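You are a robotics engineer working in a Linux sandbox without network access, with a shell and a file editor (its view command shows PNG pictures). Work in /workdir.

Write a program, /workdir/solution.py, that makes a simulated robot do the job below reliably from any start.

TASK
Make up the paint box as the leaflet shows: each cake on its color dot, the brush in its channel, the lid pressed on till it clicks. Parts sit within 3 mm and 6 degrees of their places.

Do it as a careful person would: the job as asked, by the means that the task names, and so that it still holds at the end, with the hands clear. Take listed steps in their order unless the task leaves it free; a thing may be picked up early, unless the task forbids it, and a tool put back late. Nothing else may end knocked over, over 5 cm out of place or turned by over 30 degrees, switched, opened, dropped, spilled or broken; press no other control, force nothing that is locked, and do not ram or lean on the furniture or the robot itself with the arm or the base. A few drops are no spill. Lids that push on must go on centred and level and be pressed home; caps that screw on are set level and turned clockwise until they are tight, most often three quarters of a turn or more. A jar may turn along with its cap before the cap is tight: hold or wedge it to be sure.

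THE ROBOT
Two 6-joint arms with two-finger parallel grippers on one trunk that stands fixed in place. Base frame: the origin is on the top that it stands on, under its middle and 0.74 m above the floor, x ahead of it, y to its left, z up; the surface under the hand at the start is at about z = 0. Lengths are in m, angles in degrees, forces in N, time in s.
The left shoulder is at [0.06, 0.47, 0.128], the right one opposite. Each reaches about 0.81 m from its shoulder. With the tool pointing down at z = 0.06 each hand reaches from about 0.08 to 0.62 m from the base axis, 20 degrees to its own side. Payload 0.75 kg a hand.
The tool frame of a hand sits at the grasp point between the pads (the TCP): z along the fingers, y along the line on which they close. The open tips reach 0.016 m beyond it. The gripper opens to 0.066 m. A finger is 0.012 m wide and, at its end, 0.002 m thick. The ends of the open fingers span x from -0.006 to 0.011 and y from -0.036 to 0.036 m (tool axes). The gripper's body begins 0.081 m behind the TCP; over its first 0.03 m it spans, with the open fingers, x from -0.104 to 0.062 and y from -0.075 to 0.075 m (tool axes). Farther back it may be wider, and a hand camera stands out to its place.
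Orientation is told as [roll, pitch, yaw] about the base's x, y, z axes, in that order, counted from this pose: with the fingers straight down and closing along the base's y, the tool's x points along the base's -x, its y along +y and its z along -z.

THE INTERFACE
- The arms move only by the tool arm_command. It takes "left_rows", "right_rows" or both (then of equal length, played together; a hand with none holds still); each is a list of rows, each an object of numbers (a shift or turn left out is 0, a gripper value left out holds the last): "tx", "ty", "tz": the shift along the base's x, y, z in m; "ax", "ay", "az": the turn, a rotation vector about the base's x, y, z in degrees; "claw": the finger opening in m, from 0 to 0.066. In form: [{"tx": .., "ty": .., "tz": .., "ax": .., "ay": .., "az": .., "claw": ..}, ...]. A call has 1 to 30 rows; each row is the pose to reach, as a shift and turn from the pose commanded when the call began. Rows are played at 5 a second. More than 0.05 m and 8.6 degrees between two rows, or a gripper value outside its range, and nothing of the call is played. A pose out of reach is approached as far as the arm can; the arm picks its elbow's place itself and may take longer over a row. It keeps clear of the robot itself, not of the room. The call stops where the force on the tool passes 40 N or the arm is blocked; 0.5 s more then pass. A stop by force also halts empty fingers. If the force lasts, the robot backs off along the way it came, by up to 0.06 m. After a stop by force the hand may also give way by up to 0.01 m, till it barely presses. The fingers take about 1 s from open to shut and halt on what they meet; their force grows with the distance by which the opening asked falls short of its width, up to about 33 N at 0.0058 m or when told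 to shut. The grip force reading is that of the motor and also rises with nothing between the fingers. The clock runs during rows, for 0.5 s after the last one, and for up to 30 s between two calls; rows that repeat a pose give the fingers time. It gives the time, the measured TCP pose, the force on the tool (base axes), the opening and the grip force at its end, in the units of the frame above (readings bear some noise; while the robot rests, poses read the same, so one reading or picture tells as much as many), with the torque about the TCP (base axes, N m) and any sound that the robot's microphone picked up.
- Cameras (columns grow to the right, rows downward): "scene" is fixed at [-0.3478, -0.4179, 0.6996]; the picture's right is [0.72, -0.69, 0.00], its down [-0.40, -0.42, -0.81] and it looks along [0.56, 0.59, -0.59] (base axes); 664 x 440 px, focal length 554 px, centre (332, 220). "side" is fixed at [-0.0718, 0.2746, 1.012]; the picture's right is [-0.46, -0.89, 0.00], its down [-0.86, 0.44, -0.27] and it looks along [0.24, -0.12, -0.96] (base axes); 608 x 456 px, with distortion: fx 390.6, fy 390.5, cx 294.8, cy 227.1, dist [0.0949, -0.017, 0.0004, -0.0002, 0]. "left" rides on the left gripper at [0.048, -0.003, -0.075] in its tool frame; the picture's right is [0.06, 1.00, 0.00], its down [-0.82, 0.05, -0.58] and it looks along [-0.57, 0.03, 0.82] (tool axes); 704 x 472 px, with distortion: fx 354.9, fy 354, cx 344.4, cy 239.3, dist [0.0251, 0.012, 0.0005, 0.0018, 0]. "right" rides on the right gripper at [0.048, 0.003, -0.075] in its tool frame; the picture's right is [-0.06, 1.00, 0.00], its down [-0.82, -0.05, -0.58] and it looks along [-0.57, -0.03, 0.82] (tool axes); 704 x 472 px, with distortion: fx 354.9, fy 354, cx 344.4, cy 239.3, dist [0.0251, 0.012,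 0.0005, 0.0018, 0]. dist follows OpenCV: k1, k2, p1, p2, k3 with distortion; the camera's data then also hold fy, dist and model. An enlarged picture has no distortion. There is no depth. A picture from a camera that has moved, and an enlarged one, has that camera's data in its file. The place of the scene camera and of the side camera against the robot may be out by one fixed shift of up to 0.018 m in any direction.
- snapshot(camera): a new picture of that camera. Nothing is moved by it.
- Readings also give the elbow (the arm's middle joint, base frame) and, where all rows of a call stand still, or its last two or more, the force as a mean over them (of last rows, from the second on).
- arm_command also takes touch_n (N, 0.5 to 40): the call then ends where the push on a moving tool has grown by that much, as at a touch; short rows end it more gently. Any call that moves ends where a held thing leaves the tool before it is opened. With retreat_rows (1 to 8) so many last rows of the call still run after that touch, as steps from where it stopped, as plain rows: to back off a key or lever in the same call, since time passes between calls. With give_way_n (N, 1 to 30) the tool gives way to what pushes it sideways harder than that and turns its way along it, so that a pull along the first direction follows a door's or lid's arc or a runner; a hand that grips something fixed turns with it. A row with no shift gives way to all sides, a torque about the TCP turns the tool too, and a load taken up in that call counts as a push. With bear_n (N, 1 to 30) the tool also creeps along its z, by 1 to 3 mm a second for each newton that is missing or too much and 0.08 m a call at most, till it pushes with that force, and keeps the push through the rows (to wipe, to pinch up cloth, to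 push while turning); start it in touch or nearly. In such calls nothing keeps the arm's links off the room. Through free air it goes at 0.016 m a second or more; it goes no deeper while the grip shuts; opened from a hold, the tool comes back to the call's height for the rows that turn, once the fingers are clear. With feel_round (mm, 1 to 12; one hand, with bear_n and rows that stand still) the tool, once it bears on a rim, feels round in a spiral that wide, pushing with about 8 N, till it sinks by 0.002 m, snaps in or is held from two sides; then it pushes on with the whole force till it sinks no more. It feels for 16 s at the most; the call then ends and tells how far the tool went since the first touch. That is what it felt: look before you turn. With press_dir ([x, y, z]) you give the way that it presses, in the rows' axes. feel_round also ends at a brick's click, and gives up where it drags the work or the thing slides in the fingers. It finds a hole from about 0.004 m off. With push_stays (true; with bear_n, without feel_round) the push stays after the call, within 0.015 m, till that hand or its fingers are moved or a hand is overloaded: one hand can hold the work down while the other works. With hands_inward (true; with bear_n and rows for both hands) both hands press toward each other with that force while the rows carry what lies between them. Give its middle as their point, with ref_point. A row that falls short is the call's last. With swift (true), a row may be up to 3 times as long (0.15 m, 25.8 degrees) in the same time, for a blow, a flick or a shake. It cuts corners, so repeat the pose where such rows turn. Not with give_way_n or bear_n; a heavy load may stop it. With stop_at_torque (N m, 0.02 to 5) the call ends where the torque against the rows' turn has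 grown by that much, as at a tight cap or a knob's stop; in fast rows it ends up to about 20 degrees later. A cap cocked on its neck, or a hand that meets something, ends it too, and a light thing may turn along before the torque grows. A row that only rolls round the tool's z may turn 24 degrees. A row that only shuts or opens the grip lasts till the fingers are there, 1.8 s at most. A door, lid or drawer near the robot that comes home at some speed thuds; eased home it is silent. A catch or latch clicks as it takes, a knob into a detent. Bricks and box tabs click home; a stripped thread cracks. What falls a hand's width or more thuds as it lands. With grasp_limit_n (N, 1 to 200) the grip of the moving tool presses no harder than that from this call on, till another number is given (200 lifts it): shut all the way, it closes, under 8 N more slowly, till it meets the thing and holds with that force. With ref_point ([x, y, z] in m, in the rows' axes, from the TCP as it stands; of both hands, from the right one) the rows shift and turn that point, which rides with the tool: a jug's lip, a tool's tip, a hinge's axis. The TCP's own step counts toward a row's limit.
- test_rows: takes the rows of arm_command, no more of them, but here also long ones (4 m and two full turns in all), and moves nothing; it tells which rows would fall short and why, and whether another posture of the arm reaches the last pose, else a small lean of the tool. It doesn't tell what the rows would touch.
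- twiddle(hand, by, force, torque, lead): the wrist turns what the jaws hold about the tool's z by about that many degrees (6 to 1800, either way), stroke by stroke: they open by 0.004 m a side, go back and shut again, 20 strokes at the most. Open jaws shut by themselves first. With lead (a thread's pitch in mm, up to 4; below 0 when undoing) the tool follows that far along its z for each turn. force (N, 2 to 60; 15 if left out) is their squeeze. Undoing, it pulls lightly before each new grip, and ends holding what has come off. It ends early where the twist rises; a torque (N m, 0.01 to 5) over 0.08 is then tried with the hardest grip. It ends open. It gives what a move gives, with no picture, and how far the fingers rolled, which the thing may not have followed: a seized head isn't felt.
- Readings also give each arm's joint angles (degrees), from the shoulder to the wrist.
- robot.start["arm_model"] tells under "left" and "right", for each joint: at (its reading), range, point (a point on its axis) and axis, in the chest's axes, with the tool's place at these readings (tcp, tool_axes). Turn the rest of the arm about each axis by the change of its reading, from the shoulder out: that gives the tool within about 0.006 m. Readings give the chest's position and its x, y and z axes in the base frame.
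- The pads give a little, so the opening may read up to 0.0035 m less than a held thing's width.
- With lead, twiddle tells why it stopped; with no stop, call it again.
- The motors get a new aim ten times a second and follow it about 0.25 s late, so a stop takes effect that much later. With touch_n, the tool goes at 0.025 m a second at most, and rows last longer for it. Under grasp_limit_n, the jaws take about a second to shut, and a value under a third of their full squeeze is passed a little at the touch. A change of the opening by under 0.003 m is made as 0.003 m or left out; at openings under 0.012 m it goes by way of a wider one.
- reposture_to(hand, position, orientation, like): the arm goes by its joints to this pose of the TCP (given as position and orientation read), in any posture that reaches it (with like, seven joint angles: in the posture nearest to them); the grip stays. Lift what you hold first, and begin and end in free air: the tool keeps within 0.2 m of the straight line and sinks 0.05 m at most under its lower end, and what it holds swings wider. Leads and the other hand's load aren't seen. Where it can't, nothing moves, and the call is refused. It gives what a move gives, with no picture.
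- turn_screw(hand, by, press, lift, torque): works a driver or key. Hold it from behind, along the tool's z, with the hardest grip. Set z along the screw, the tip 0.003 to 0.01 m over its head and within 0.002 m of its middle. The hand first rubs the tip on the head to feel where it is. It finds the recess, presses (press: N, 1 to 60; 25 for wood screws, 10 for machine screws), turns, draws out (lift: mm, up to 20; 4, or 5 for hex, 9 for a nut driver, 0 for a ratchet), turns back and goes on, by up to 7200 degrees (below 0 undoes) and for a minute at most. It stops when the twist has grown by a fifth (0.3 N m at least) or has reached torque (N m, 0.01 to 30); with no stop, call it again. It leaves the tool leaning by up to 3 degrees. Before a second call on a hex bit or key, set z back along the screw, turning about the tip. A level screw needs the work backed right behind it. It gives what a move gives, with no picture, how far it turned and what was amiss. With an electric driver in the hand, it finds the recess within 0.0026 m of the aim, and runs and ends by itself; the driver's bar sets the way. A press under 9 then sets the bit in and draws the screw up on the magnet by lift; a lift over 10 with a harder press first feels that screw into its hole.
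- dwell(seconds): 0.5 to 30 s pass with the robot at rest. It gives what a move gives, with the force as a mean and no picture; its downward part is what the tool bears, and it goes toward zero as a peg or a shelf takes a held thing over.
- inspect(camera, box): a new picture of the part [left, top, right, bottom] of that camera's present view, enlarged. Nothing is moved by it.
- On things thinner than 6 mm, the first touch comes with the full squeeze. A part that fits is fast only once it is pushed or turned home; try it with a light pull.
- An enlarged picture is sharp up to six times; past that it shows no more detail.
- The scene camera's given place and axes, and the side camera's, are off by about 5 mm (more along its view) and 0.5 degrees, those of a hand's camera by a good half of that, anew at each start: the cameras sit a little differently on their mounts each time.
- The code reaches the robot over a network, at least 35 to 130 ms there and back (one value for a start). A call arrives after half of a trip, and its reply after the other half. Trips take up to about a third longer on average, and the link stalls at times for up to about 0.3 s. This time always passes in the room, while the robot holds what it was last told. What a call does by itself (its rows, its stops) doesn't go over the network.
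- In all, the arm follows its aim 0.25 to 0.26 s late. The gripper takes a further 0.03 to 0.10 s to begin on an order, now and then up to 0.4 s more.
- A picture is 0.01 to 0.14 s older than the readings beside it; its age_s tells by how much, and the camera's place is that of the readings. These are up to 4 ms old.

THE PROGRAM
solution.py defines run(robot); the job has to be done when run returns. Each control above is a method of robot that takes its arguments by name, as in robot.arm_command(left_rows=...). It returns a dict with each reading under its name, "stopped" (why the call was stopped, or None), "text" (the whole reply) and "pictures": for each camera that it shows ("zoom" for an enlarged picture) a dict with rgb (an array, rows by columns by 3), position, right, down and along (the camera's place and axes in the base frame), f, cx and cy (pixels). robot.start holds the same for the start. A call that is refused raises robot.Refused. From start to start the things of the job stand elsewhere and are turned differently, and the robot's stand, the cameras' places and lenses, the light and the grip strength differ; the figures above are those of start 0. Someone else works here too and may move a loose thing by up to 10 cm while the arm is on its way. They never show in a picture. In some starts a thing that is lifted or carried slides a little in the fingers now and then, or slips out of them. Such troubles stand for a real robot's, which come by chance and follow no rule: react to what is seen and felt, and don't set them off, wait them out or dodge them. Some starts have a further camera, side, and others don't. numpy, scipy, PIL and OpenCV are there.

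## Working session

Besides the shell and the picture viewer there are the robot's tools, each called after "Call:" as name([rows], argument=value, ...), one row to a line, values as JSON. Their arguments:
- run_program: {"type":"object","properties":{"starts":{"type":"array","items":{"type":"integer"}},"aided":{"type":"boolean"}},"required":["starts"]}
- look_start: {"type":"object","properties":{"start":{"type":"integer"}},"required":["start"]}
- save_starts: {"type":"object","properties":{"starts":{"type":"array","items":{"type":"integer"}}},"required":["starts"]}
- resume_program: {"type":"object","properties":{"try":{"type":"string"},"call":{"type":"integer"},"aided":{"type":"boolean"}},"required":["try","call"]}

Start 0 reads:
time: 0.0
left_position: [0.3036, 0.1823, 0.2907]
left_orientation: [0.4, 0.4, 0.0]
left_wrist_force: [0.0, -0.4, 0.1]
left_ft_torque: [0.0, 0.01, -0.01]
left_gripper_width: 0.0661
left_finger_force: 0.1
left_joint angles: [49.7, 5.3, 0.0, 71.3, 0.1, 103.9, 49.7]
left_elbow: [0.116, 0.404, 0.421]
right_position: [0.3412, -0.094, 0.2162]
right_orientation: [-0.6, 0.5, 0.1]
right_wrist_force: [0.1, -0.3, -0.3]
right_ft_torque: [0.0, 0.0, 0.0]
right_gripper_width: 0.0661
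right_finger_force: 0.1
right_joint angles: [53.2, 23.6, 0.0, 59.4, 0.0, 97.9, 53.0]
right_elbow: [0.1651, -0.3299, 0.3789]
chest position: [-0.0001, 0.0001, 0.128]
chest axes: [[1.0, 0.0004, 0.0], [-0.0004, 1.0, 0.0], [0.0, 0.0, 1.0]]
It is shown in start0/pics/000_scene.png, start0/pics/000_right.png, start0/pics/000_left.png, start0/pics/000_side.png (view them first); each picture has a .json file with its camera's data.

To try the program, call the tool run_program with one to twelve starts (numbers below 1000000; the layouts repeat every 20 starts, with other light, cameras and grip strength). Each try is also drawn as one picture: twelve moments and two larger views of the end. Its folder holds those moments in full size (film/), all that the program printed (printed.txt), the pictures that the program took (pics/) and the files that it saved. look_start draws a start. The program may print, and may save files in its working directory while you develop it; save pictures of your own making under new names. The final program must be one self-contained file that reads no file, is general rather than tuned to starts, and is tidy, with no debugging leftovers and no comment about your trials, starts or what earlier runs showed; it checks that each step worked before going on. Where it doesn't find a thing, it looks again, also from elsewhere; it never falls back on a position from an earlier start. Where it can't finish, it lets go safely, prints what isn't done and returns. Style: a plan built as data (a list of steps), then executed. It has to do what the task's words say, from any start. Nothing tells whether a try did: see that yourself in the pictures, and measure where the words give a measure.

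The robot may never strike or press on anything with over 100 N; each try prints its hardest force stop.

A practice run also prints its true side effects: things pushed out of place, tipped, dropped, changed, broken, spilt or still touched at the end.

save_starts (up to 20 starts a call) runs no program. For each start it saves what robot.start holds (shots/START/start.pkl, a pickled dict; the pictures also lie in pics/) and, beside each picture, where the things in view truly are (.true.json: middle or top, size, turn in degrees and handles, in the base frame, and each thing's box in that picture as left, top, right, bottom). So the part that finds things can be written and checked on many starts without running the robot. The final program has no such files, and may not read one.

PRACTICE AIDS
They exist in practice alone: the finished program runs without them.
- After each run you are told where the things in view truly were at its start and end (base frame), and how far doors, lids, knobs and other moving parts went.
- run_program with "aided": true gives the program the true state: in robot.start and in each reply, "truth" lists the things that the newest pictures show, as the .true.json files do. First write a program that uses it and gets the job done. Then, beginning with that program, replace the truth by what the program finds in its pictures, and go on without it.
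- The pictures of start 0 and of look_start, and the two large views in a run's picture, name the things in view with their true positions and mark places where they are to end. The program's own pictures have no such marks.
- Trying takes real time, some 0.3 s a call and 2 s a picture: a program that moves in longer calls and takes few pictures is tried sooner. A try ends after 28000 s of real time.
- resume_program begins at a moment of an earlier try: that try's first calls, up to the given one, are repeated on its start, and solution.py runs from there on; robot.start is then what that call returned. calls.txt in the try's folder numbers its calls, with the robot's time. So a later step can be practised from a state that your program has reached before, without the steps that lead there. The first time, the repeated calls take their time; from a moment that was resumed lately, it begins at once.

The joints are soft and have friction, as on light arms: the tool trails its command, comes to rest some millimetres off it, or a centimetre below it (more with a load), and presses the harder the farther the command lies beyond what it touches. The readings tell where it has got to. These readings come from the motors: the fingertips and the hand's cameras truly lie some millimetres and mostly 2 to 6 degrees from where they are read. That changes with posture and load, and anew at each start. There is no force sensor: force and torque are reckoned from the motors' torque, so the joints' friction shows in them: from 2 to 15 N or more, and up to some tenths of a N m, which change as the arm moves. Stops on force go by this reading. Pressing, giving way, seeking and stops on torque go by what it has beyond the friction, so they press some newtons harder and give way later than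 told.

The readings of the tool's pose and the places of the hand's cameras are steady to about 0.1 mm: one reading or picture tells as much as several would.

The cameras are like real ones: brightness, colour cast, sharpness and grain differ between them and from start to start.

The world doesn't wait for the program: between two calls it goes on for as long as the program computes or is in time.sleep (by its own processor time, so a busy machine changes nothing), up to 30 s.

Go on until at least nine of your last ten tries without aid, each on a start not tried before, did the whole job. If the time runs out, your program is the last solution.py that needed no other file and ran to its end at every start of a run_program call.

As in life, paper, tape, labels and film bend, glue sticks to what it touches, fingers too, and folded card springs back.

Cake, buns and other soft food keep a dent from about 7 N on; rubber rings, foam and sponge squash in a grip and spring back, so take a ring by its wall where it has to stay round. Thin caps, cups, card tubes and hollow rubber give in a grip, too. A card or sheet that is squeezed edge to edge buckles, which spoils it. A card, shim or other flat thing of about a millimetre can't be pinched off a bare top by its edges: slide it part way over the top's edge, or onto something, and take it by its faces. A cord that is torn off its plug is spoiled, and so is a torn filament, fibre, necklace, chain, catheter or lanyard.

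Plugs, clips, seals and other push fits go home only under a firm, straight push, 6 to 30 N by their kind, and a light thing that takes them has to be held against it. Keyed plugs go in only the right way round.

```bash
cd /workdir; ls -laR . | head -60; cat start0/pics/*.json; nproc; python3 -c "import cv2, numpy, scipy; print(cv2.__version__, numpy.__version__, scipy.__version__)"; pip list 2>/dev/null
```

```text
.:
total 16
drwxr-xr-x  4 agent agent 4096 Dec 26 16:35 .
drwxr-xr-x 22 root  root  4096 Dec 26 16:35 ..
drwxr-xr-x  2 agent agent 4096 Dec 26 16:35 pics
drwxr-xr-x  3 agent agent 4096 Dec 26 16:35 start0

./pics:
total 8
drwxr-xr-x 2 agent agent 4096 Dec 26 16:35 .
drwxr-xr-x 4 agent agent 4096 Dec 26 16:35 ..

./start0:
total 12
drwxr-xr-x 3 agent agent 4096 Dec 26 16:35 .
drwxr-xr-x 4 agent agent 4096 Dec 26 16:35 ..
drwxr-xr-x 2 agent agent 4096 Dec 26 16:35 pics

./start0/pics:
total 1876
drwxr-xr-x 2 agent agent   4096 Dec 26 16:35 .
drwxr-xr-x 3 agent agent   4096 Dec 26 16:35 ..
-rw-r--r-- 1 agent agent    274 Jan  1  1970 000_left.json
-rw-r--r-- 1 agent agent 468918 Jan  1  1970 000_left.png
-rw-r--r-- 1 agent agent    277 Jan  1  1970 000_right.json
-rw-r--r-- 1 agent agent 418559 Jan  1  1970 000_right.png
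-rw-r--r-- 1 agent agent    199 Jan  1  1970 000_scene.json
-rw-r--r-- 1 agent agent 491792 Jan  1  1970 000_scene.png
-rw-r--r-- 1 agent agent    275 Jan  1  1970 000_side.json
-rw-r--r-- 1 agent agent 507108 Jan  1  1970 000_side.png
{"position": [0.2563, 0.1791, 0.3664], "right": [-0.0601, 0.9982, 0.0064], "down": [0.8206, 0.0458, 0.5697], "along": [0.5684, 0.0396, -0.8218], "f": 354.9, "cx": 344.4, "cy": 239.3, "fy": 354.0, "dist": [0.0251, 0.012, 0.0005, 0.0018, 0], "model": "radial", "age_s": 0.035}{"position": [0.2936, -0.0907, 0.2909], "right": [0.0571, 0.9983, -0.0117], "down": [0.8215, -0.0403, 0.5688], "along": [0.5674, -0.0421, -0.8224], "f": 354.9, "cx": 344.4, "cy": 239.3, "fy": 354.0, "dist": [0.0251, 0.012, 0.0005, 0.0018, 0], "model": "radial", "age_s": 0.044}{"position": [-0.3478, -0.4179, 0.6996], "right": [0.723, -0.6908, 0.0], "down": [-0.4044, -0.4232, -0.8108], "along": [0.5601, 0.5862, -0.5853], "f": 554.1, "cx": 332.0, "cy": 220.0, "age_s": 0.119}{"position": [-0.0718, 0.2746, 1.012], "right": [-0.461, -0.8874, 0.0], "down": [-0.8552, 0.4443, -0.2668], "along": [0.2367, -0.123, -0.9638], "f": 390.6, "cx": 294.8, "cy": 227.1, "fy": 390.5, "dist": [0.0949, -0.017, 0.0004, -0.0002, 0], "model": "radial", "age_s": 0.063}2
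4.12.0 2.3.5 1.16.1
```

View /workdir/start0/pics/000_scene.png

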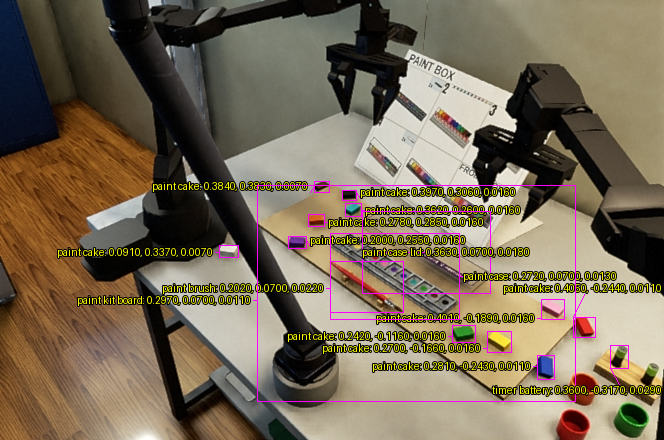

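View /workdir/start0/pics/000_right.png

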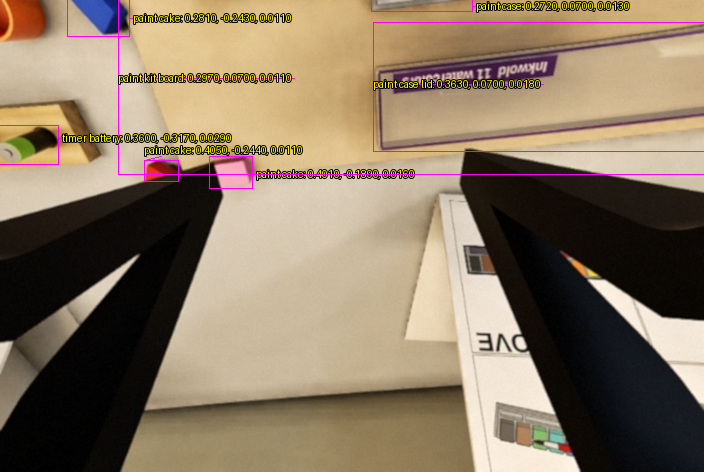

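View /workdir/start0/pics/000_left.png

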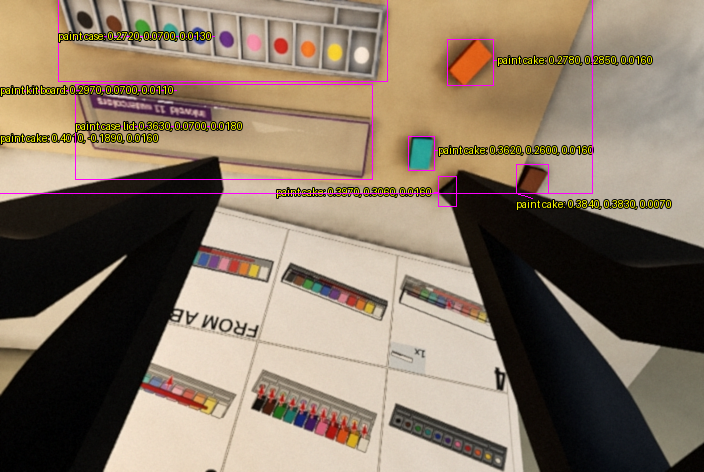

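View /workdir/start0/pics/000_side.png

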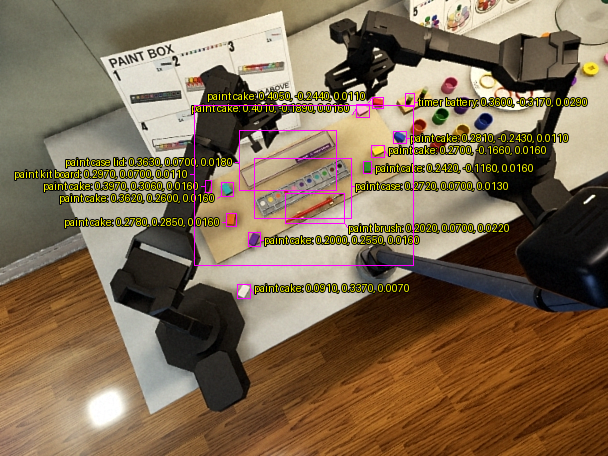

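Call:
save_starts(starts=[0,1,2,3,4,5,6,7,8,9,10,11,12,13,14,15,16,17,18,19])

```text
shots/0: start.pkl, pics/000_scene.true.json, pics/000_right.true.json, pics/000_left.true.json, pics/000_side.true.json
shots/1: start.pkl, pics/000_scene.true.json, pics/000_right.true.json, pics/000_left.true.json, pics/000_side.true.json
shots/2: start.pkl, pics/000_scene.true.json, pics/000_right.true.json, pics/000_left.true.json, pics/000_side.true.json
shots/3: start.pkl, pics/000_scene.true.json, pics/000_right.true.json, pics/000_left.true.json, pics/000_side.true.json
shots/4: start.pkl, pics/000_scene.true.json, pics/000_right.true.json, pics/000_left.true.json, pics/000_side.true.json
shots/5: start.pkl, pics/000_scene.true.json, pics/000_right.true.json, pics/000_left.true.json, pics/000_side.true.json
shots/6: start.pkl, pics/000_scene.true.json, pics/000_right.true.json, pics/000_left.true.json, pics/000_side.true.json
shots/7: start.pkl, pics/000_scene.true.json, pics/000_right.true.json, pics/000_left.true.json, pics/000_side.true.json
shots/8: start.pkl, pics/000_scene.true.json, pics/000_right.true.json, pics/000_left.true.json, pics/000_side.true.json
shots/9: start.pkl, pics/000_scene.true.json, pics/000_right.true.json, pics/000_left.true.json, pics/000_side.true.json
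shots/10: start.pkl, pics/000_scene.true.json, pics/000_right.true.json, pics/000_left.true.json, pics/000_side.true.json
shots/11: start.pkl, pics/000_scene.true.json, pics/000_right.true.json, pics/000_left.true.json, pics/000_side.true.json
shots/12: start.pkl, pics/000_scene.true.json, pics/000_right.true.json, pics/000_left.true.json, pics/000_side.true.json
shots/13: start.pkl, pics/000_scene.true.json, pics/000_right.true.json, pics/000_left.true.json, pics/000_side.true.json
shots/14: start.pkl, pics/000_scene.true.json, pics/000_right.true.json, pics/000_left.true.json, pics/000_side.true.json
shots/15: start.pkl, pics/000_scene.true.json, pics/000_right.true.json, pics/000_left.true.json, pics/000_side.true.json
shots/16: start.pkl, pics/000_scene.true.json, pics/000_right.true.json, pics/000_left.true.json, pics/000_side.true.json
shots/17: start.pkl, pics/000_scene.true.json, pics/000_right.true.json, pics/000_left.true.json, pics/000_side.true.json
shots/18: start.pkl, pics/000_scene.true.json, pics/000_right.true.json, pics/000_left.true.json, pics/000_side.true.json
shots/19: start.pkl, pics/000_scene.true.json, pics/000_right.true.json, pics/000_left.true.json, pics/000_side.true.json
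```

```bash
cd /workdir; ls shots/0/pics; cat shots/0/pics/000_side.true.json | python3 -m json.tool --compact; python3 -c "
import pickle
s=pickle.load(open('shots/0/start.pkl','rb'))
for k,v in s.items():
    if k=='pictures':
        for c,p in v.items(): print(c,{a:(b if a!='rgb' else b.shape) for a,b in p.items()})
    else: print(k,repr(v))
"; which gcc g++ cc; python3 -V; free -g; python3 -c "import matplotlib"; ls $(python3 -c "import numpy,os;print(os.path.dirname(os.path.dirname(numpy.__file__)))")
```

```text
000_left.json
000_left.png
000_left.true.json
000_right.json
000_right.png
000_right.true.json
000_scene.json
000_scene.png
000_scene.true.json
000_side.json
000_side.png
000_side.true.json
{"time_s":0.0,"things":[{"name":"paint cake","centre":[0.091,0.337,0.007],"size":[0.02,0.031,0.013],"yaw":-145.0,"tilt":0,"foot_top_z":[0.0,0.013],"box":[237,284,250,298]},{"name":"paint cake","centre":[0.27,-0.166,0.016],"size":[0.02,0.031,0.013],"yaw":0.0,"tilt":0,"foot_top_z":[0.009,0.022],"box":[371,145,384,157]},{"name":"paint cake","centre":[0.278,0.285,0.016],"size":[0.02,0.031,0.013],"yaw":56.0,"tilt":0,"foot_top_z":[0.009,0.022],"box":[226,213,236,226]},{"name":"paint cake","centre":[0.405,-0.244,0.011],"size":[0.02,0.031,0.013],"yaw":-31.0,"tilt":17,"foot_top_z":[0.0,0.023],"box":[372,97,383,108]},{"name":"paint cake","centre":[0.401,-0.189,0.016],"size":[0.02,0.031,0.013],"yaw":3.0,"tilt":0,"foot_top_z":[0.009,0.022],"box":[356,104,369,117]},{"name":"paint cake","centre":[0.2,0.255,0.016],"size":[0.02,0.031,0.013],"yaw":-142.0,"tilt":0,"foot_top_z":[0.009,0.022],"box":[248,232,260,246]},{"name":"paint cake","centre":[0.281,-0.243,0.011],"size":[0.02,0.031,0.013],"yaw":-53.0,"tilt":19,"foot_top_z":[0.0,0.023],"box":[393,131,406,143]},{"name":"paint cake","centre":[0.362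,0.26,0.016],"size":[0.02,0.031,0.013],"yaw":-86.0,"tilt":0,"foot_top_z":[0.009,0.022],"box":[221,182,233,196]},{"name":"paint cake","centre":[0.242,-0.116,0.016],"size":[0.02,0.031,0.013],"yaw":61.0,"tilt":0,"foot_top_z":[0.009,0.022],"box":[363,161,371,173]},{"name":"paint cake","centre":[0.384,0.383,0.007],"size":[0.02,0.031,0.013],"yaw":-98.0,"tilt":0,"foot_top_z":[0.0,0.013]},{"name":"paint cake","centre":[0.397,0.306,0.016],"size":[0.02,0.031,0.013],"yaw":51.0,"tilt":0,"foot_top_z":[0.009,0.022],"box":[205,180,211,192]},{"name":"paint brush","centre":[0.202,0.07,0.022],"size":[0.182,0.009,0.009],"yaw":-90.0,"tilt":0,"foot_top_z":[0.017,0.026],"box":[285,193,344,223]},{"name":"paint case lid","centre":[0.363,0.07,0.018],"size":[0.273,0.058,0.017],"yaw":-90.0,"tilt":0,"foot_top_z":[0.009,0.026],"box":[239,130,336,190]},{"name":"paint case","centre":[0.272,0.07,0.013],"size":[0.273,0.058,0.008],"yaw":-90.0,"tilt":0,"foot_top_z":[0.009,0.017],"box":[254,158,351,218]},{"name":"paint kit board","centre":[0.297,0.07,0.011],"size":[0.6,0.22,0.021],"yaw":-90.0,"tilt":0,"foot_top_z":[0.0,0.021],"box":[194,105,413,265]},{"name":"timer battery","centre":[0.36,-0.317,0.029],"size":[0.014,0.014,0.05],"yaw":-90.0,"tilt":0,"foot_top_z":[0.004,0.055],"box":[405,93,414,106]}]}
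stopped None
text 'time: 0.0\nleft_position: [0.3036, 0.1823, 0.2907]\nleft_orientation: [0.4, 0.4, 0.0]\nleft_wrist_force: [0.0, -0.4, 0.1]\nleft_ft_torque: [0.0, 0.01, -0.01]\nleft_gripper_width: 0.0661\nleft_finger_force: 0.1\nleft_joint angles: [49.7, 5.3, 0.0, 71.3, 0.1, 103.9, 49.7]\nleft_elbow: [0.116, 0.404, 0.421]\nright_position: [0.3412, -0.094, 0.2162]\nright_orientation: [-0.6, 0.5, 0.1]\nright_wrist_force: [0.1, -0.3, -0.3]\nright_ft_torque: [0.0, 0.0, 0.0]\nright_gripper_width: 0.0661\nright_finger_force: 0.1\nright_joint angles: [53.2, 23.6, 0.0, 59.4, 0.0, 97.9, 53.0]\nright_elbow: [0.1651, -0.3299, 0.3789]\nchest position: [-0.0001, 0.0001, 0.128]\nchest axes: [[1.0, 0.0004, 0.0], [-0.0004, 1.0, 0.0], [0.0, 0.0, 1.0]]'
time 0.0
left_position [0.3036, 0.1823, 0.2907]
left_orientation [0.4, 0.4, 0.0]
left_wrist_force [0.0, -0.4, 0.1]
left_ft_torque [0.0, 0.01, -0.01]
left_gripper_width 0.0661
left_finger_force 0.1
left_joint angles [49.7, 5.3, 0.0, 71.3, 0.1, 103.9, 49.7]
left_elbow [0.116, 0.404, 0.421]
right_position [0.3412, -0.094, 0.2162]
right_orientation [-0.6, 0.5, 0.1]
right_wrist_force [0.1, -0.3, -0.3]
right_ft_torque [0.0, 0.0, 0.0]
right_gripper_width 0.0661
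right_finger_force 0.1
right_joint angles [53.2, 23.6, 0.0, 59.4, 0.0, 97.9, 53.0]
right_elbow [0.1651, -0.3299, 0.3789]
chest position [-0.0001, 0.0001, 0.128]
chest axes [[1.0, 0.0004, 0.0], [-0.0004, 1.0, 0.0], [0.0, 0.0, 1.0]]
scene {'position': array([-0.3478, -0.4179,  0.6996]), 'right': array([ 0.723 , -0.6908,  0.    ]), 'down': array([-0.4044, -0.4232, -0.8108]), 'along': array([ 0.5601,  0.5862, -0.5853]), 'f': 554.1, 'cx': 332.0, 'cy': 220.0, 'age_s': 0.119, 'rgb': (440, 664, 3)}
right {'position': array([ 0.2936, -0.0907,  0.2909]), 'right': array([ 0.0571,  0.9983, -0.0117]), 'down': array([ 0.8215, -0.0403,  0.5688]), 'along': array([ 0.5674, -0.0421, -0.8224]), 'f': 354.9, 'cx': 344.4, 'cy': 239.3, 'fy': 354.0, 'dist': array([0.0251, 0.012 , 0.0005, 0.0018, 0.    ]), 'model': 'radial', 'age_s': 0.044, 'rgb': (472, 704, 3)}
left {'position': array([0.2563, 0.1791, 0.3664]), 'right': array([-0.0601,  0.9982,  0.0064]), 'down': array([0.8206, 0.0458, 0.5697]), 'along': array([ 0.5684,  0.0396, -0.8218]), 'f': 354.9, 'cx': 344.4, 'cy': 239.3, 'fy': 354.0, 'dist': array([0.0251, 0.012 , 0.0005, 0.0018, 0.    ]), 'model': 'radial', 'age_s': 0.035, 'rgb': (472, 704, 3)}
side {'position': array([-0.0718,  0.2746,  1.012 ]), 'right': array([-0.461 , -0.8874,  0.    ]), 'down': array([-0.8552,  0.4443, -0.2668]), 'along': array([ 0.2367, -0.123 , -0.9638]), 'f': 390.6, 'cx': 294.8, 'cy': 227.1, 'fy': 390.5, 'dist': array([ 0.0949, -0.017 ,  0.0004, -0.0002,  0.    ]), 'model': 'radial', 'age_s': 0.063, 'rgb': (456, 608, 3)}
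arm_model {'left': {'at': [49.72, 5.3, 0.0, 71.35, 0.09, 103.9, 49.67], 'range': [[-175.0, 175.0], [-104.0, 70.0], [0.0, 0.0], [2.0, 178.0], [-175.0, 175.0], [-105.0, 126.0], [-175.0, 175.0]], 'point': [[0.06, 0.47, -0.048], [0.06, 0.47, 0.0], [0.06, 0.47, 0.0], [0.1163, 0.4036, 0.2933], [0.2421, 0.2552, 0.3394], [0.305, 0.1809, 0.3625], [0.3042, 0.1816, 0.2578]], 'axis': [[0.0, 0.0, -1.0], [0.7629, 0.6465, 0.0], [0.0, 0.0, 0.0], [0.7629, 0.6465, 0.0], [-0.629, 0.7423, -0.231], [0.7631, 0.6462, -0.0016], [0.0074, -0.0063, 1.0]], 'slides': [False, False, False, False, False, False, False], 'tcp': [0.3036, 0.1822, 0.1628], 'tool_axes': [[-1.0, 0.0004, 0.0066], [0.0005, 1.0, 0.0063], [-0.0066, 0.0063, -1.0]]}, 'right': {'at': [53.18, 23.55, 0.0, 59.39, 0.03, 97.87, 53.04], 'range': [[-175.0, 175.0], [-104.0, 70.0], [0.0, 0.0], [2.0, 178.0], [-175.0, 175.0], [-105.0, 126.0], [-175.0, 175.0]], 'point': [[0.06, -0.47, -0.048], [0.06, -0.47, 0.0], [0.06, -0.47, 0.0], [0.1646, -0.3303, 0.2512], [0.2835, -0.1714, 0.2758], [0.343, -0.092, 0.2881], [0.342, -0.0932, 0.1834]], 'axis': [[0.0, 0.0, 1.0], [-0.8005, 0.5993, 0.0], [0.0, 0.0, 0.0], [-0.8005, 0.5993, 0.0], [0.5948, 0.7945, 0.1229], [-0.8006, 0.5992, 0.0005], [-0.009, -0.0111, -0.9999]], 'slides': [False, False, False, False, False, False, False], 'tcp': [0.3413, -0.0942, 0.0884], 'tool_axes': [[-1.0, -0.0016, 0.0082], [-0.0017, 0.9999, -0.0111], [-0.0082, -0.0111, -0.9999]]}}
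Python 3.13.15
               total        used        free      shared  buff/cache   available
Mem:               3           0           3           0           0           3
Swap:              0           0           0
OpenGL
PIL
__pycache__
absl
absl_py-2.2.2.dist-info
etils
etils-1.12.0.dist-info
fsspec
fsspec-2024.12.0.dist-info
glfw
glfw-2.10.0.dist-info
importlib_resources
importlib_resources-6.4.4.dist-info
mujoco
mujoco-3.10.0.dist-info
mujoco.libs
numpy
numpy-2.3.5.dist-info
numpy.libs
pillow-12.3.0.dist-info
pillow.libs
pyopengl-3.1.10.dist-info
scipy
scipy-1.16.1.dist-info
scipy.libs
typing_extensions-4.15.0.dist-info
typing_extensions.py
zipp
zipp-3.21.0.dist-infowhich: no gcc in (/usr/local/sbin:/usr/local/bin:/usr/sbin:/usr/bin:/sbin:/bin)
which: no g++ in (/usr/local/sbin:/usr/local/bin:/usr/sbin:/usr/bin:/sbin:/bin)
which: no cc in (/usr/local/sbin:/usr/local/bin:/usr/sbin:/usr/bin:/sbin:/bin)
Traceback (most recent call last):
  File "<string>", line 1, in <module>
    import matplotlib
ModuleNotFoundError: No module named 'matplotlib'
```

```bash
cd /workdir; mkdir -p v; cat > summ.py <<'E'
import json,glob,pickle,sys
for s in range(20):
    th={}
    for f in glob.glob(f'shots/{s}/pics/*.true.json'):
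        for t in json.load(open(f))['things']:
            th[(t['name'],tuple(t['centre']))]=t
    st=pickle.load(open(f'shots/{s}/start.pkl','rb'))
    print('==',s, st['left_position'],st['right_position'], 'sh',st['arm_model']['left']['point'][1],st['chest position'], 'scene',st['pictures']['scene']['position'],'side',st['pictures']['side']['position'])
    cakes=[t for t in th.values() if t['name']=='paint cake']
    print('  cakes',len(cakes),set(tuple(t['size']) for t in cakes),' '.join('(%d,%d,%d|%d%s)'%(*[round(1000*c) for c in t['centre']],t['yaw'],'' if not t['tilt'] else ' T%d'%t['tilt']) for t in cakes))
    for t in th.values():
        if t['name']!='paint cake': print('  ',t['name'],t['centre'],t['size'],t['yaw'],t['tilt'],t['foot_top_z'])
E
python3 summ.py
```

```text
== 0 [0.3036, 0.1823, 0.2907] [0.3412, -0.094, 0.2162] sh [0.06, 0.47, 0.0] [-0.0001, 0.0001, 0.128] scene [-0.3478 -0.4179  0.6996] side [-0.0718  0.2746  1.012 ]
  cakes 11 {(0.02, 0.031, 0.013)} (91,337,7|-145) (270,-166,16|0) (278,285,16|56) (405,-244,11|-31 T17) (401,-189,16|3) (200,255,16|-142) (281,-243,11|-53 T19) (362,260,16|-86) (242,-116,16|61) (384,383,7|-98) (397,306,16|51)
   paint brush [0.202, 0.07, 0.022] [0.182, 0.009, 0.009] -90.0 0 [0.017, 0.026]
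   paint case lid [0.363, 0.07, 0.018] [0.273, 0.058, 0.017] -90.0 0 [0.009, 0.026]
   paint case [0.272, 0.07, 0.013] [0.273, 0.058, 0.008] -90.0 0 [0.009, 0.017]
   paint kit board [0.297, 0.07, 0.011] [0.6, 0.22, 0.021] -90.0 0 [0.0, 0.021]
   timer battery [0.36, -0.317, 0.029] [0.014, 0.014, 0.05] -90.0 0 [0.004, 0.055]
== 1 [0.3207, 0.1508, 0.2175] [0.3296, -0.1291, 0.2171] sh [0.06, 0.47, 0.0] [0.0001, 0.0001, 0.1279] scene [0.6707 0.47   0.7186] side [-0.1375  0.0577  1.3384]
  cakes 11 {(0.02, 0.031, 0.013)} (197,262,16|-52) (335,-226,16|145) (273,189,16|162) (361,-345,11|148 T20) (256,-239,16|-27) (215,153,16|132) (170,-180,7|143) (353,150,16|-44) (288,-297,16|177) (308,267,16|107) (406,218,16|-132)
   paint brush [0.202, -0.03, 0.022] [0.182, 0.009, 0.009] -90.0 0 [0.017, 0.026]
   paint case lid [0.363, -0.03, 0.018] [0.273, 0.058, 0.017] -90.0 0 [0.009, 0.026]
   paint case [0.272, -0.03, 0.013] [0.273, 0.058, 0.008] -90.0 0 [0.009, 0.017]
   paint kit board [0.297, -0.03, 0.011] [0.6, 0.22, 0.021] -90.0 0 [0.0, 0.021]
   paint box leaflet [0.571, -0.103, 0.133] [0.42, 0.193, 0.265] -101.0 0 [0.0, 0.265]
== 2 [0.3269, 0.1373, 0.2171] [0.303, -0.1829, 0.2889] sh [0.06, 0.47, 0.0] [0.0001, 0.0, 0.128] scene [-0.5348 -0.4046  1.026 ] side [-0.0674  0.0179  0.9984]
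  cakes 11 {(0.02, 0.031, 0.013)} (269,348,7|148) (216,-242,16|11) (316,187,16|-174) (274,-310,16|-149) (388,-300,16|145) (201,178,16|-48) (172,-295,10|21 T31) (417,258,12|-92 T23) (343,-282,16|155) (355,155,16|175) (348,286,7|120)
   paint brush [0.202, -0.03, 0.022] [0.182, 0.009, 0.009] -90.0 0 [0.017, 0.026]
   paint case lid [0.363, -0.03, 0.018] [0.273, 0.058, 0.017] -90.0 0 [0.009, 0.026]
   paint case [0.272, -0.03, 0.013] [0.273, 0.058, 0.008] -90.0 0 [0.009, 0.017]
   paint kit board [0.297, -0.03, 0.011] [0.6, 0.22, 0.021] -90.0 0 [0.0, 0.021]
   paint box leaflet [0.567, -0.111, 0.133] [0.42, 0.193, 0.265] -103.0 0 [0.0, 0.265]
== 3 [0.3422, 0.0933, 0.2161] [0.3411, -0.2425, 0.2663] sh [0.06, 0.47, 0.0] [-0.0, 0.0002, 0.128] scene [-0.1554 -0.3614  0.859 ] side [-0.3836 -0.5963  0.3299]
  cakes 11 {(0.02, 0.031, 0.013)} (194,274,14|-177 T34) (227,-233,16|126) (299,220,16|-177) (425,-265,7|-12) (328,-269,16|43) (191,180,16|-114) (281,-316,16|103) (420,222,7|-3) (353,-224,16|74) (199,122,16|-159) (244,152,16|102)
   paint brush [0.202, -0.03, 0.022] [0.182, 0.009, 0.009] -90.0 0 [0.017, 0.026]
   paint case lid [0.363, -0.03, 0.018] [0.273, 0.058, 0.017] -90.0 0 [0.009, 0.026]
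   paint case [0.272, -0.03, 0.013] [0.273, 0.058, 0.008] -90.0 0 [0.009, 0.017]
   paint kit board [0.297, -0.03, 0.011] [0.6, 0.22, 0.021] -90.0 0 [0.0, 0.021]
   paint box leaflet [0.558, 0.01, 0.133] [0.42, 0.193, 0.265] -94.0 0 [0.0, 0.265]
== 4 [0.296, 0.1955, 0.2922] [0.3516, -0.0445, 0.2156] sh [0.06, 0.47, 0.0] [0.0003, -0.0001, 0.1279] scene [0.2417 0.7698 0.605 ] side [-0.6808  1.103   0.9954]
  cakes 11 {(0.02, 0.031, 0.013)} (247,368,16|-146) (392,-173,16|1) (306,387,7|67) (239,-245,7|84) (182,-81,13|90 T33) (298,237,16|180) (176,-209,12|-149 T28) (353,269,16|-120) (294,-162,16|-44) (193,217,16|46) (288,283,16|-71)
   paint brush [0.202, 0.07, 0.022] [0.182, 0.009, 0.009] -90.0 0 [0.017, 0.026]
   paint case lid [0.363, 0.07, 0.018] [0.273, 0.058, 0.017] -90.0 0 [0.009, 0.026]
   paint kit board [0.297, 0.07, 0.011] [0.6, 0.22, 0.021] -90.0 0 [0.0, 0.021]
   paint case [0.272, 0.07, 0.013] [0.273, 0.058, 0.008] -90.0 0 [0.009, 0.017]
   paint box leaflet [0.524, 0.135, 0.133] [0.42, 0.193, 0.265] -90.0 0 [0.0, 0.265]
== 5 [0.3342, 0.1181, 0.2172] [0.3502, -0.229, 0.2515] sh [0.06, 0.47, 0.0] [-0.0, 0.0001, 0.128] scene [-0.5703  1.0439  1.0325] side [-0.0506 -0.1444  0.9618]
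  cakes 11 {(0.02, 0.031, 0.013)} (250,247,16|-138) (194,-158,16|-122) (416,270,12|-46 T23) (330,-220,16|-150) (295,-274,16|24) (363,189,16|97) (230,-335,14|19 T29) (347,285,10|-110 T32) (397,-336,13|-28 T26) (244,173,16|163) (173,187,11|98 T20)
   paint brush [0.202, -0.03, 0.022] [0.182, 0.009, 0.009] -90.0 0 [0.017, 0.026]
   paint case lid [0.363, -0.03, 0.018] [0.273, 0.058, 0.017] -90.0 0 [0.009, 0.026]
   paint case [0.272, -0.03, 0.013] [0.273, 0.058, 0.008] -90.0 0 [0.009, 0.017]
   paint kit board [0.297, -0.03, 0.011] [0.6, 0.22, 0.021] -90.0 0 [0.0, 0.021]
   timer battery [0.36, -0.417, 0.029] [0.014, 0.014, 0.05] -90.0 0 [0.004, 0.055]
== 6 [0.3485, 0.0636, 0.216] [0.3615, -0.2106, 0.2182] sh [0.06, 0.47, 0.0] [0.0001, -0.0001, 0.128] scene [0.4826 0.3586 0.8631] side [ 0.0676 -0.1755  0.9926]
  cakes 11 {(0.02, 0.031, 0.013)} (188,230,16|169) (418,-282,12|124 T20) (359,183,16|-100) (353,-346,11|127 T35) (257,-257,16|7) (191,160,16|92) (265,-338,12|126 T25) (406,211,16|-176) (182,-301,14|31 T34) (294,263,16|-151) (372,274,14|140 T31)
   paint brush [0.202, -0.03, 0.022] [0.182, 0.009, 0.009] -90.0 0 [0.017, 0.026]
   paint case lid [0.364, -0.011, 0.018] [0.273, 0.058, 0.017] -96.0 0 [0.009, 0.026]
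   paint kit board [0.297, -0.03, 0.011] [0.6, 0.22, 0.021] -90.0 0 [0.0, 0.021]
   paint case [0.272, -0.03, 0.013] [0.273, 0.058, 0.008] -90.0 0 [0.009, 0.017]
   paint box leaflet [0.565, 0.086, 0.133] [0.42, 0.193, 0.265] -84.0 0 [0.0, 0.265]
== 7 [0.3065, 0.1788, 0.2913] [0.2746, -0.0942, 0.2666] sh [0.06, 0.47, 0.0] [-0.0003, -0.0, 0.1281] scene [-0.298  -0.4002  0.7236] side [-0.0305  0.1141  0.9941]
  cakes 11 {(0.02, 0.031, 0.013)} (198,314,16|153) (362,-170,16|-89) (381,252,16|59) (214,-138,16|16) (246,-236,16|-119) (292,270,16|-87) (276,-289,12|-18 T22) (286,337,10|179 T90) (188,-294,11|118 T38) (300,208,16|121) (211,172,16|74)
   paint brush [0.202, 0.02, 0.022] [0.182, 0.009, 0.009] -90.0 0 [0.017, 0.026]
   paint case lid [0.363, 0.02, 0.018] [0.273, 0.058, 0.017] -90.0 0 [0.009, 0.026]
   paint case [0.272, 0.02, 0.013] [0.273, 0.058, 0.008] -90.0 0 [0.009, 0.017]
   paint kit board [0.297, 0.02, 0.011] [0.6, 0.22, 0.021] -90.0 0 [0.0, 0.021]
   paint box leaflet [0.547, 0.022, 0.133] [0.42, 0.193, 0.265] -96.0 0 [0.0, 0.265]
== 8 [0.3328, 0.1215, 0.2173] [0.3083, -0.1746, 0.2632] sh [0.06, 0.47, 0.0] [-0.0, 0.0001, 0.1281] scene [-0.2052 -0.5784  0.7358] side [-0.2439 -0.0726  1.3291]
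  cakes 11 {(0.02, 0.031, 0.013)} (129,288,7|150) (179,-165,13|-135 T24) (173,92,10|-21 T35) (250,-304,16|86) (185,-347,10|109 T90) (287,248,16|74) (385,-320,16|-113) (218,162,16|-120) (276,-258,16|-26) (398,266,16|166) (402,202,16|-96)
   paint brush [0.202, -0.03, 0.022] [0.182, 0.009, 0.009] -90.0 0 [0.017, 0.026]
   paint case lid [0.363, -0.03, 0.018] [0.273, 0.058, 0.017] -90.0 0 [0.009, 0.026]
   paint case [0.272, -0.03, 0.013] [0.273, 0.058, 0.008] -90.0 0 [0.009, 0.017]
   paint kit board [0.297, -0.03, 0.011] [0.6, 0.22, 0.021] -90.0 0 [0.0, 0.021]
   paint box leaflet [0.59, -0.007, 0.133] [0.42, 0.193, 0.265] -91.0 0 [0.0, 0.265]
== 9 [0.3788, 0.1796, 0.2177] [0.3292, -0.1303, 0.2172] sh [0.06, 0.47, 0.0] [0.0001, -0.0001, 0.128] scene [-0.4261 -0.5698  1.0648] side [0.049  0.0838 1.0479]
  cakes 11 {(0.02, 0.031, 0.013)} (193,344,7|-141) (176,-332,10|-170 T30) (272,187,16|-89) (227,-276,16|-147) (219,-182,16|-180) (309,229,16|-60) (173,-48,7|-179) (356,174,16|-96) (305,-296,16|162) (195,106,16|22) (414,207,13|146 T28)
   paint brush [0.202, -0.03, 0.022] [0.182, 0.009, 0.009] -90.0 0 [0.017, 0.026]
   paint case lid [0.363, -0.03, 0.018] [0.273, 0.058, 0.017] -90.0 0 [0.009, 0.026]
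   paint case [0.272, -0.03, 0.013] [0.273, 0.058, 0.008] -90.0 0 [0.009, 0.017]
   paint kit board [0.297, -0.03, 0.011] [0.6, 0.22, 0.021] -90.0 0 [0.0, 0.021]
   paint box leaflet [0.553, -0.119, 0.133] [0.42, 0.193, 0.265] -98.0 0 [0.0, 0.265]
== 10 [0.332, 0.1238, 0.2167] [0.3276, -0.1343, 0.2437] sh [0.06, 0.47, 0.0] [0.0001, 0.0001, 0.1279] scene [0.8089 0.4963 1.0826] side [-0.1342 -0.0223  1.3333]
  cakes 11 {(0.02, 0.031, 0.013)} (222,279,12|-8 T23) (329,-320,16|-107) (415,213,12|38 T24) (196,-168,16|111) (397,-335,14|-22 T28) (329,153,16|15) (331,-273,16|83) (195,127,16|-95) (337,-205,16|49) (172,182,7|168) (294,291,7|-25)
   paint brush [0.202, -0.03, 0.022] [0.182, 0.009, 0.009] -90.0 0 [0.017, 0.026]
   paint case lid [0.363, -0.03, 0.018] [0.273, 0.058, 0.017] -90.0 0 [0.009, 0.026]
   paint case [0.272, -0.03, 0.013] [0.273, 0.058, 0.008] -90.0 0 [0.009, 0.017]
   paint kit board [0.297, -0.03, 0.011] [0.6, 0.22, 0.021] -90.0 0 [0.0, 0.021]
   paint box leaflet [0.569, -0.111, 0.133] [0.42, 0.193, 0.265] -97.0 0 [0.0, 0.265]
== 11 [0.349, 0.0622, 0.2163] [0.3073, -0.1757, 0.248] sh [0.06, 0.47, 0.0] [-0.0, -0.0, 0.1281] scene [ 0.4022 -0.7388  0.5865] side [0.0564 0.2295 0.9708]
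  cakes 11 {(0.02, 0.031, 0.013)} (139,239,7|148) (293,-317,16|-172) (170,159,11|79 T17) (188,-265,16|133) (176,-339,7|3) (415,201,13|-107 T23) (244,-272,16|-81) (397,278,12|130 T24) (337,-342,12|35 T19) (334,160,16|150) (173,111,11|98 T19)
   paint brush [0.202, -0.03, 0.022] [0.182, 0.009, 0.009] -90.0 0 [0.017, 0.026]
   paint case lid [0.363, -0.03, 0.018] [0.273, 0.058, 0.017] -90.0 0 [0.009, 0.026]
   paint kit board [0.297, -0.03, 0.011] [0.6, 0.22, 0.021] -90.0 0 [0.0, 0.021]
   paint case [0.272, -0.03, 0.013] [0.273, 0.058, 0.008] -90.0 0 [0.009, 0.017]
   paint box leaflet [0.589, 0.003, 0.133] [0.42, 0.193, 0.265] -89.0 0 [0.0, 0.265]
== 12 [0.3449, 0.0825, 0.2502] [0.3529, -0.2248, 0.2183] sh [0.06, 0.47, 0.0] [0.0, 0.0, 0.1279] scene [-0.4193  0.9153  1.3549] side [ 0.0479 -0.1073  1.0206]
  cakes 11 {(0.02, 0.031, 0.013)} (275,341,7|-2) (358,-317,16|-86) (175,200,7|-176) (238,-254,16|27) (164,-201,10|95 T90) (398,283,11|-68 T41) (218,-321,16|95) (312,247,16|-83) (376,-271,16|10) (240,178,16|-174) (360,198,16|-112)
   paint brush [0.202, -0.03, 0.022] [0.182, 0.009, 0.009] -90.0 0 [0.017, 0.026]
   paint case lid [0.363, -0.03, 0.018] [0.273, 0.058, 0.017] -90.0 0 [0.009, 0.026]
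   timer battery [0.36, -0.417, 0.029] [0.014, 0.014, 0.05] -90.0 0 [0.004, 0.055]
   paint case [0.272, -0.03, 0.013] [0.273, 0.058, 0.008] -90.0 0 [0.009, 0.017]
   paint kit board [0.297, -0.03, 0.011] [0.6, 0.22, 0.021] -90.0 0 [0.0, 0.021]
== 13 [0.3395, 0.1015, 0.216] [0.3734, -0.1888, 0.218] sh [0.06, 0.47, 0.0] [0.0, -0.0001, 0.1281] scene [-0.2814  0.4491  0.6552] side [-0.1203 -0.0859  0.9474]
  cakes 11 {(0.02, 0.031, 0.013)} (229,245,16|5) (383,-335,14|169 T31) (381,281,12|122 T22) (166,-182,10|73 T90) (321,-344,10|-71 T32) (327,284,7|96) (242,-343,12|155 T18) (295,185,16|54) (318,-252,16|86) (388,231,16|-73) (315,132,16|103)
   paint brush [0.202, -0.03, 0.022] [0.182, 0.009, 0.009] -90.0 0 [0.017, 0.026]
   paint case lid [0.363, -0.03, 0.018] [0.273, 0.058, 0.017] -90.0 0 [0.009, 0.026]
   paint box leaflet [0.569, -0.106, 0.133] [0.42, 0.193, 0.265] -85.0 0 [0.0, 0.265]
   paint case [0.272, -0.03, 0.013] [0.273, 0.058, 0.008] -90.0 0 [0.009, 0.017]
   paint kit board [0.297, -0.03, 0.011] [0.6, 0.22, 0.021] -90.0 0 [0.0, 0.021]
== 14 [0.341, 0.0974, 0.2166] [0.2958, -0.1955, 0.3049] sh [0.06, 0.47, 0.0] [0.0001, 0.0, 0.128] scene [-0.214   0.7281  1.0524] side [-0.0122  0.0167  1.0032]
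  cakes 11 {(0.02, 0.031, 0.013)} (195,306,16|-175) (270,-175,16|18) (253,221,16|28) (342,-166,16|119) (319,-257,16|41) (207,144,16|-74) (383,-227,16|81) (420,287,11|-90 T20) (429,-271,10|-154 T90) (203,-125,16|-83) (172,201,11|-134 T18)
   paint brush [0.202, 0.02, 0.022] [0.182, 0.009, 0.009] -90.0 0 [0.017, 0.026]
   paint case lid [0.363, 0.02, 0.018] [0.273, 0.058, 0.017] -90.0 0 [0.009, 0.026]
   paint case [0.272, 0.02, 0.013] [0.273, 0.058, 0.008] -90.0 0 [0.009, 0.017]
   paint kit board [0.297, 0.02, 0.011] [0.6, 0.22, 0.021] -90.0 0 [0.0, 0.021]
   paint box leaflet [0.589, 0.061, 0.133] [0.42, 0.193, 0.265] -96.0 0 [0.0, 0.265]
== 15 [0.278, 0.0847, 0.2714] [0.3232, -0.1456, 0.2597] sh [0.06, 0.47, 0.0] [0.0001, 0.0003, 0.128] scene [0.5072 0.4594 0.8514] side [-0.0936 -0.0651  1.0272]
  cakes 11 {(0.02, 0.031, 0.013)} (112,312,7|86) (314,-264,16|-125) (342,284,7|-104) (394,-323,16|-31) (209,-165,16|-37) (309,141,16|-1) (360,-199,16|101) (237,165,16|101) (183,-285,14|-145 T35) (288,255,16|96) (334,217,16|92)
   paint brush [0.202, -0.03, 0.022] [0.182, 0.009, 0.009] -90.0 0 [0.017, 0.026]
   paint case lid [0.363, -0.03, 0.018] [0.273, 0.058, 0.017] -90.0 0 [0.009, 0.026]
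   paint case [0.272, -0.03, 0.013] [0.273, 0.058, 0.008] -90.0 0 [0.009, 0.017]
   paint kit board [0.297, -0.03, 0.011] [0.6, 0.22, 0.021] -90.0 0 [0.0, 0.021]
   paint box leaflet [0.558, 0.073, 0.133] [0.42, 0.193, 0.265] -93.0 0 [0.0, 0.265]
== 16 [0.343, 0.0894, 0.2165] [0.3194, -0.1519, 0.2175] sh [0.06, 0.47, 0.0] [0.0, -0.0001, 0.128] scene [-0.1334 -0.7619  1.0805] side [0.3145 0.0262 1.0449]
  cakes 11 {(0.02, 0.031, 0.013)} (154,323,7|52) (420,-266,12|-57 T18) (329,274,14|-30 T30) (172,-246,7|3) (328,-206,16|-56) (221,206,16|-143) (345,-337,13|47 T26) (349,213,16|-158) (169,-333,7|42) (173,151,11|127 T18) (403,256,16|-118)
   paint brush [0.202, -0.03, 0.022] [0.182, 0.009, 0.009] -90.0 0 [0.017, 0.026]
   paint case lid [0.363, -0.03, 0.018] [0.273, 0.058, 0.017] -90.0 0 [0.009, 0.026]
   paint kit board [0.297, -0.03, 0.011] [0.6, 0.22, 0.021] -90.0 0 [0.0, 0.021]
   paint case [0.272, -0.03, 0.013] [0.273, 0.058, 0.008] -90.0 0 [0.009, 0.017]
   paint box leaflet [0.592, -0.026, 0.133] [0.42, 0.193, 0.265] -87.0 0 [0.0, 0.265]
== 17 [0.3428, 0.0907, 0.2175] [0.3217, -0.1475, 0.2171] sh [0.06, 0.47, 0.0] [-0.0001, 0.0002, 0.128] scene [-0.3351  0.4486  0.5818] side [ 0.0837 -0.1994  0.9939]
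  cakes 11 {(0.02, 0.031, 0.013)} (203,285,11|-43 T17) (277,-260,16|103) (298,137,16|6) (388,-343,11|133 T19) (360,-257,16|-31) (404,281,7|86) (201,-219,16|-122) (419,232,12|-132 T19) (177,-322,10|4 T33) (209,131,16|32) (350,241,16|-115)
   paint brush [0.202, -0.03, 0.022] [0.182, 0.009, 0.009] -90.0 0 [0.017, 0.026]
   paint case lid [0.363, -0.03, 0.018] [0.273, 0.058, 0.017] -90.0 0 [0.009, 0.026]
   paint case [0.272, -0.03, 0.013] [0.273, 0.058, 0.008] -90.0 0 [0.009, 0.017]
   paint kit board [0.297, -0.03, 0.011] [0.6, 0.22, 0.021] -90.0 0 [0.0, 0.021]
   paint box leaflet [0.578, -0.024, 0.133] [0.42, 0.193, 0.265] -83.0 0 [0.0, 0.265]
== 18 [0.3919, 0.2959, 0.2516] [0.2845, -0.0571, 0.2697] sh [0.06, 0.47, 0.0] [0.0001, -0.0002, 0.1279] scene [0.0734 0.9984 1.4207] side [-0.1089  0.1045  1.2989]
  cakes 11 {(0.02, 0.031, 0.013)} (247,332,16|150) (389,-183,16|-86) (332,361,16|138) (316,-158,16|103) (183,-112,15|120 T32) (312,312,16|-174) (212,-244,10|109 T32) (362,260,16|-86) (268,-249,7|-81) (296,243,16|163) (237,275,16|-28)
   paint brush [0.202, 0.07, 0.022] [0.182, 0.009, 0.009] -90.0 0 [0.017, 0.026]
   paint case lid [0.363, 0.07, 0.018] [0.273, 0.058, 0.017] -90.0 0 [0.009, 0.026]
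   paint case [0.272, 0.07, 0.013] [0.273, 0.058, 0.008] -90.0 0 [0.009, 0.017]
   paint kit board [0.297, 0.07, 0.011] [0.6, 0.22, 0.021] -90.0 0 [0.0, 0.021]
   paint box leaflet [0.536, -0.04, 0.133] [0.42, 0.193, 0.265] -92.0 0 [0.0, 0.265]
== 19 [0.3392, 0.1022, 0.2167] [0.3215, -0.1492, 0.2179] sh [0.06, 0.47, 0.0] [-0.0001, 0.0, 0.1279] scene [0.3863 0.9936 0.7601] side [0.0515 0.7844 0.313 ]
  cakes 11 {(0.02, 0.031, 0.013)} (180,235,13|96 T27) (178,-343,7|17) (306,281,12|132 T21) (247,-263,16|79) (386,-334,14|-35 T30) (355,203,16|-121) (324,-262,16|-61) (283,157,16|-96) (183,-176,14|-131 T31) (285,202,16|-50) (400,260,16|180)
   paint brush [0.202, -0.03, 0.022] [0.182, 0.009, 0.009] -90.0 0 [0.017, 0.026]
   paint case lid [0.363, -0.03, 0.018] [0.273, 0.058, 0.017] -90.0 0 [0.009, 0.026]
   paint case [0.272, -0.03, 0.013] [0.273, 0.058, 0.008] -90.0 0 [0.009, 0.017]
   paint kit board [0.297, -0.03, 0.011] [0.6, 0.22, 0.021] -90.0 0 [0.0, 0.021]
   paint box leaflet [0.557, -0.103, 0.133] [0.42, 0.193, 0.265] -95.0 0 [0.0, 0.265]
```

```bash
cd /workdir; python3 -c "
import cv2,numpy as np
for cam in ['scene','side','left','right']:
  for k in range(0,20,6):
    ims=[cv2.resize(cv2.imread(f'shots/{s}/pics/000_{cam}.png'),(664,440)) for s in range(k,min(20,k+6))]
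    while len(ims)<6: ims.append(ims[0]*0)
    cv2.imwrite(f'v/{cam}{k}.png',np.vstack([np.hstack(ims[:3]),np.hstack(ims[3:])]))
"
```

```text
(no output)
```

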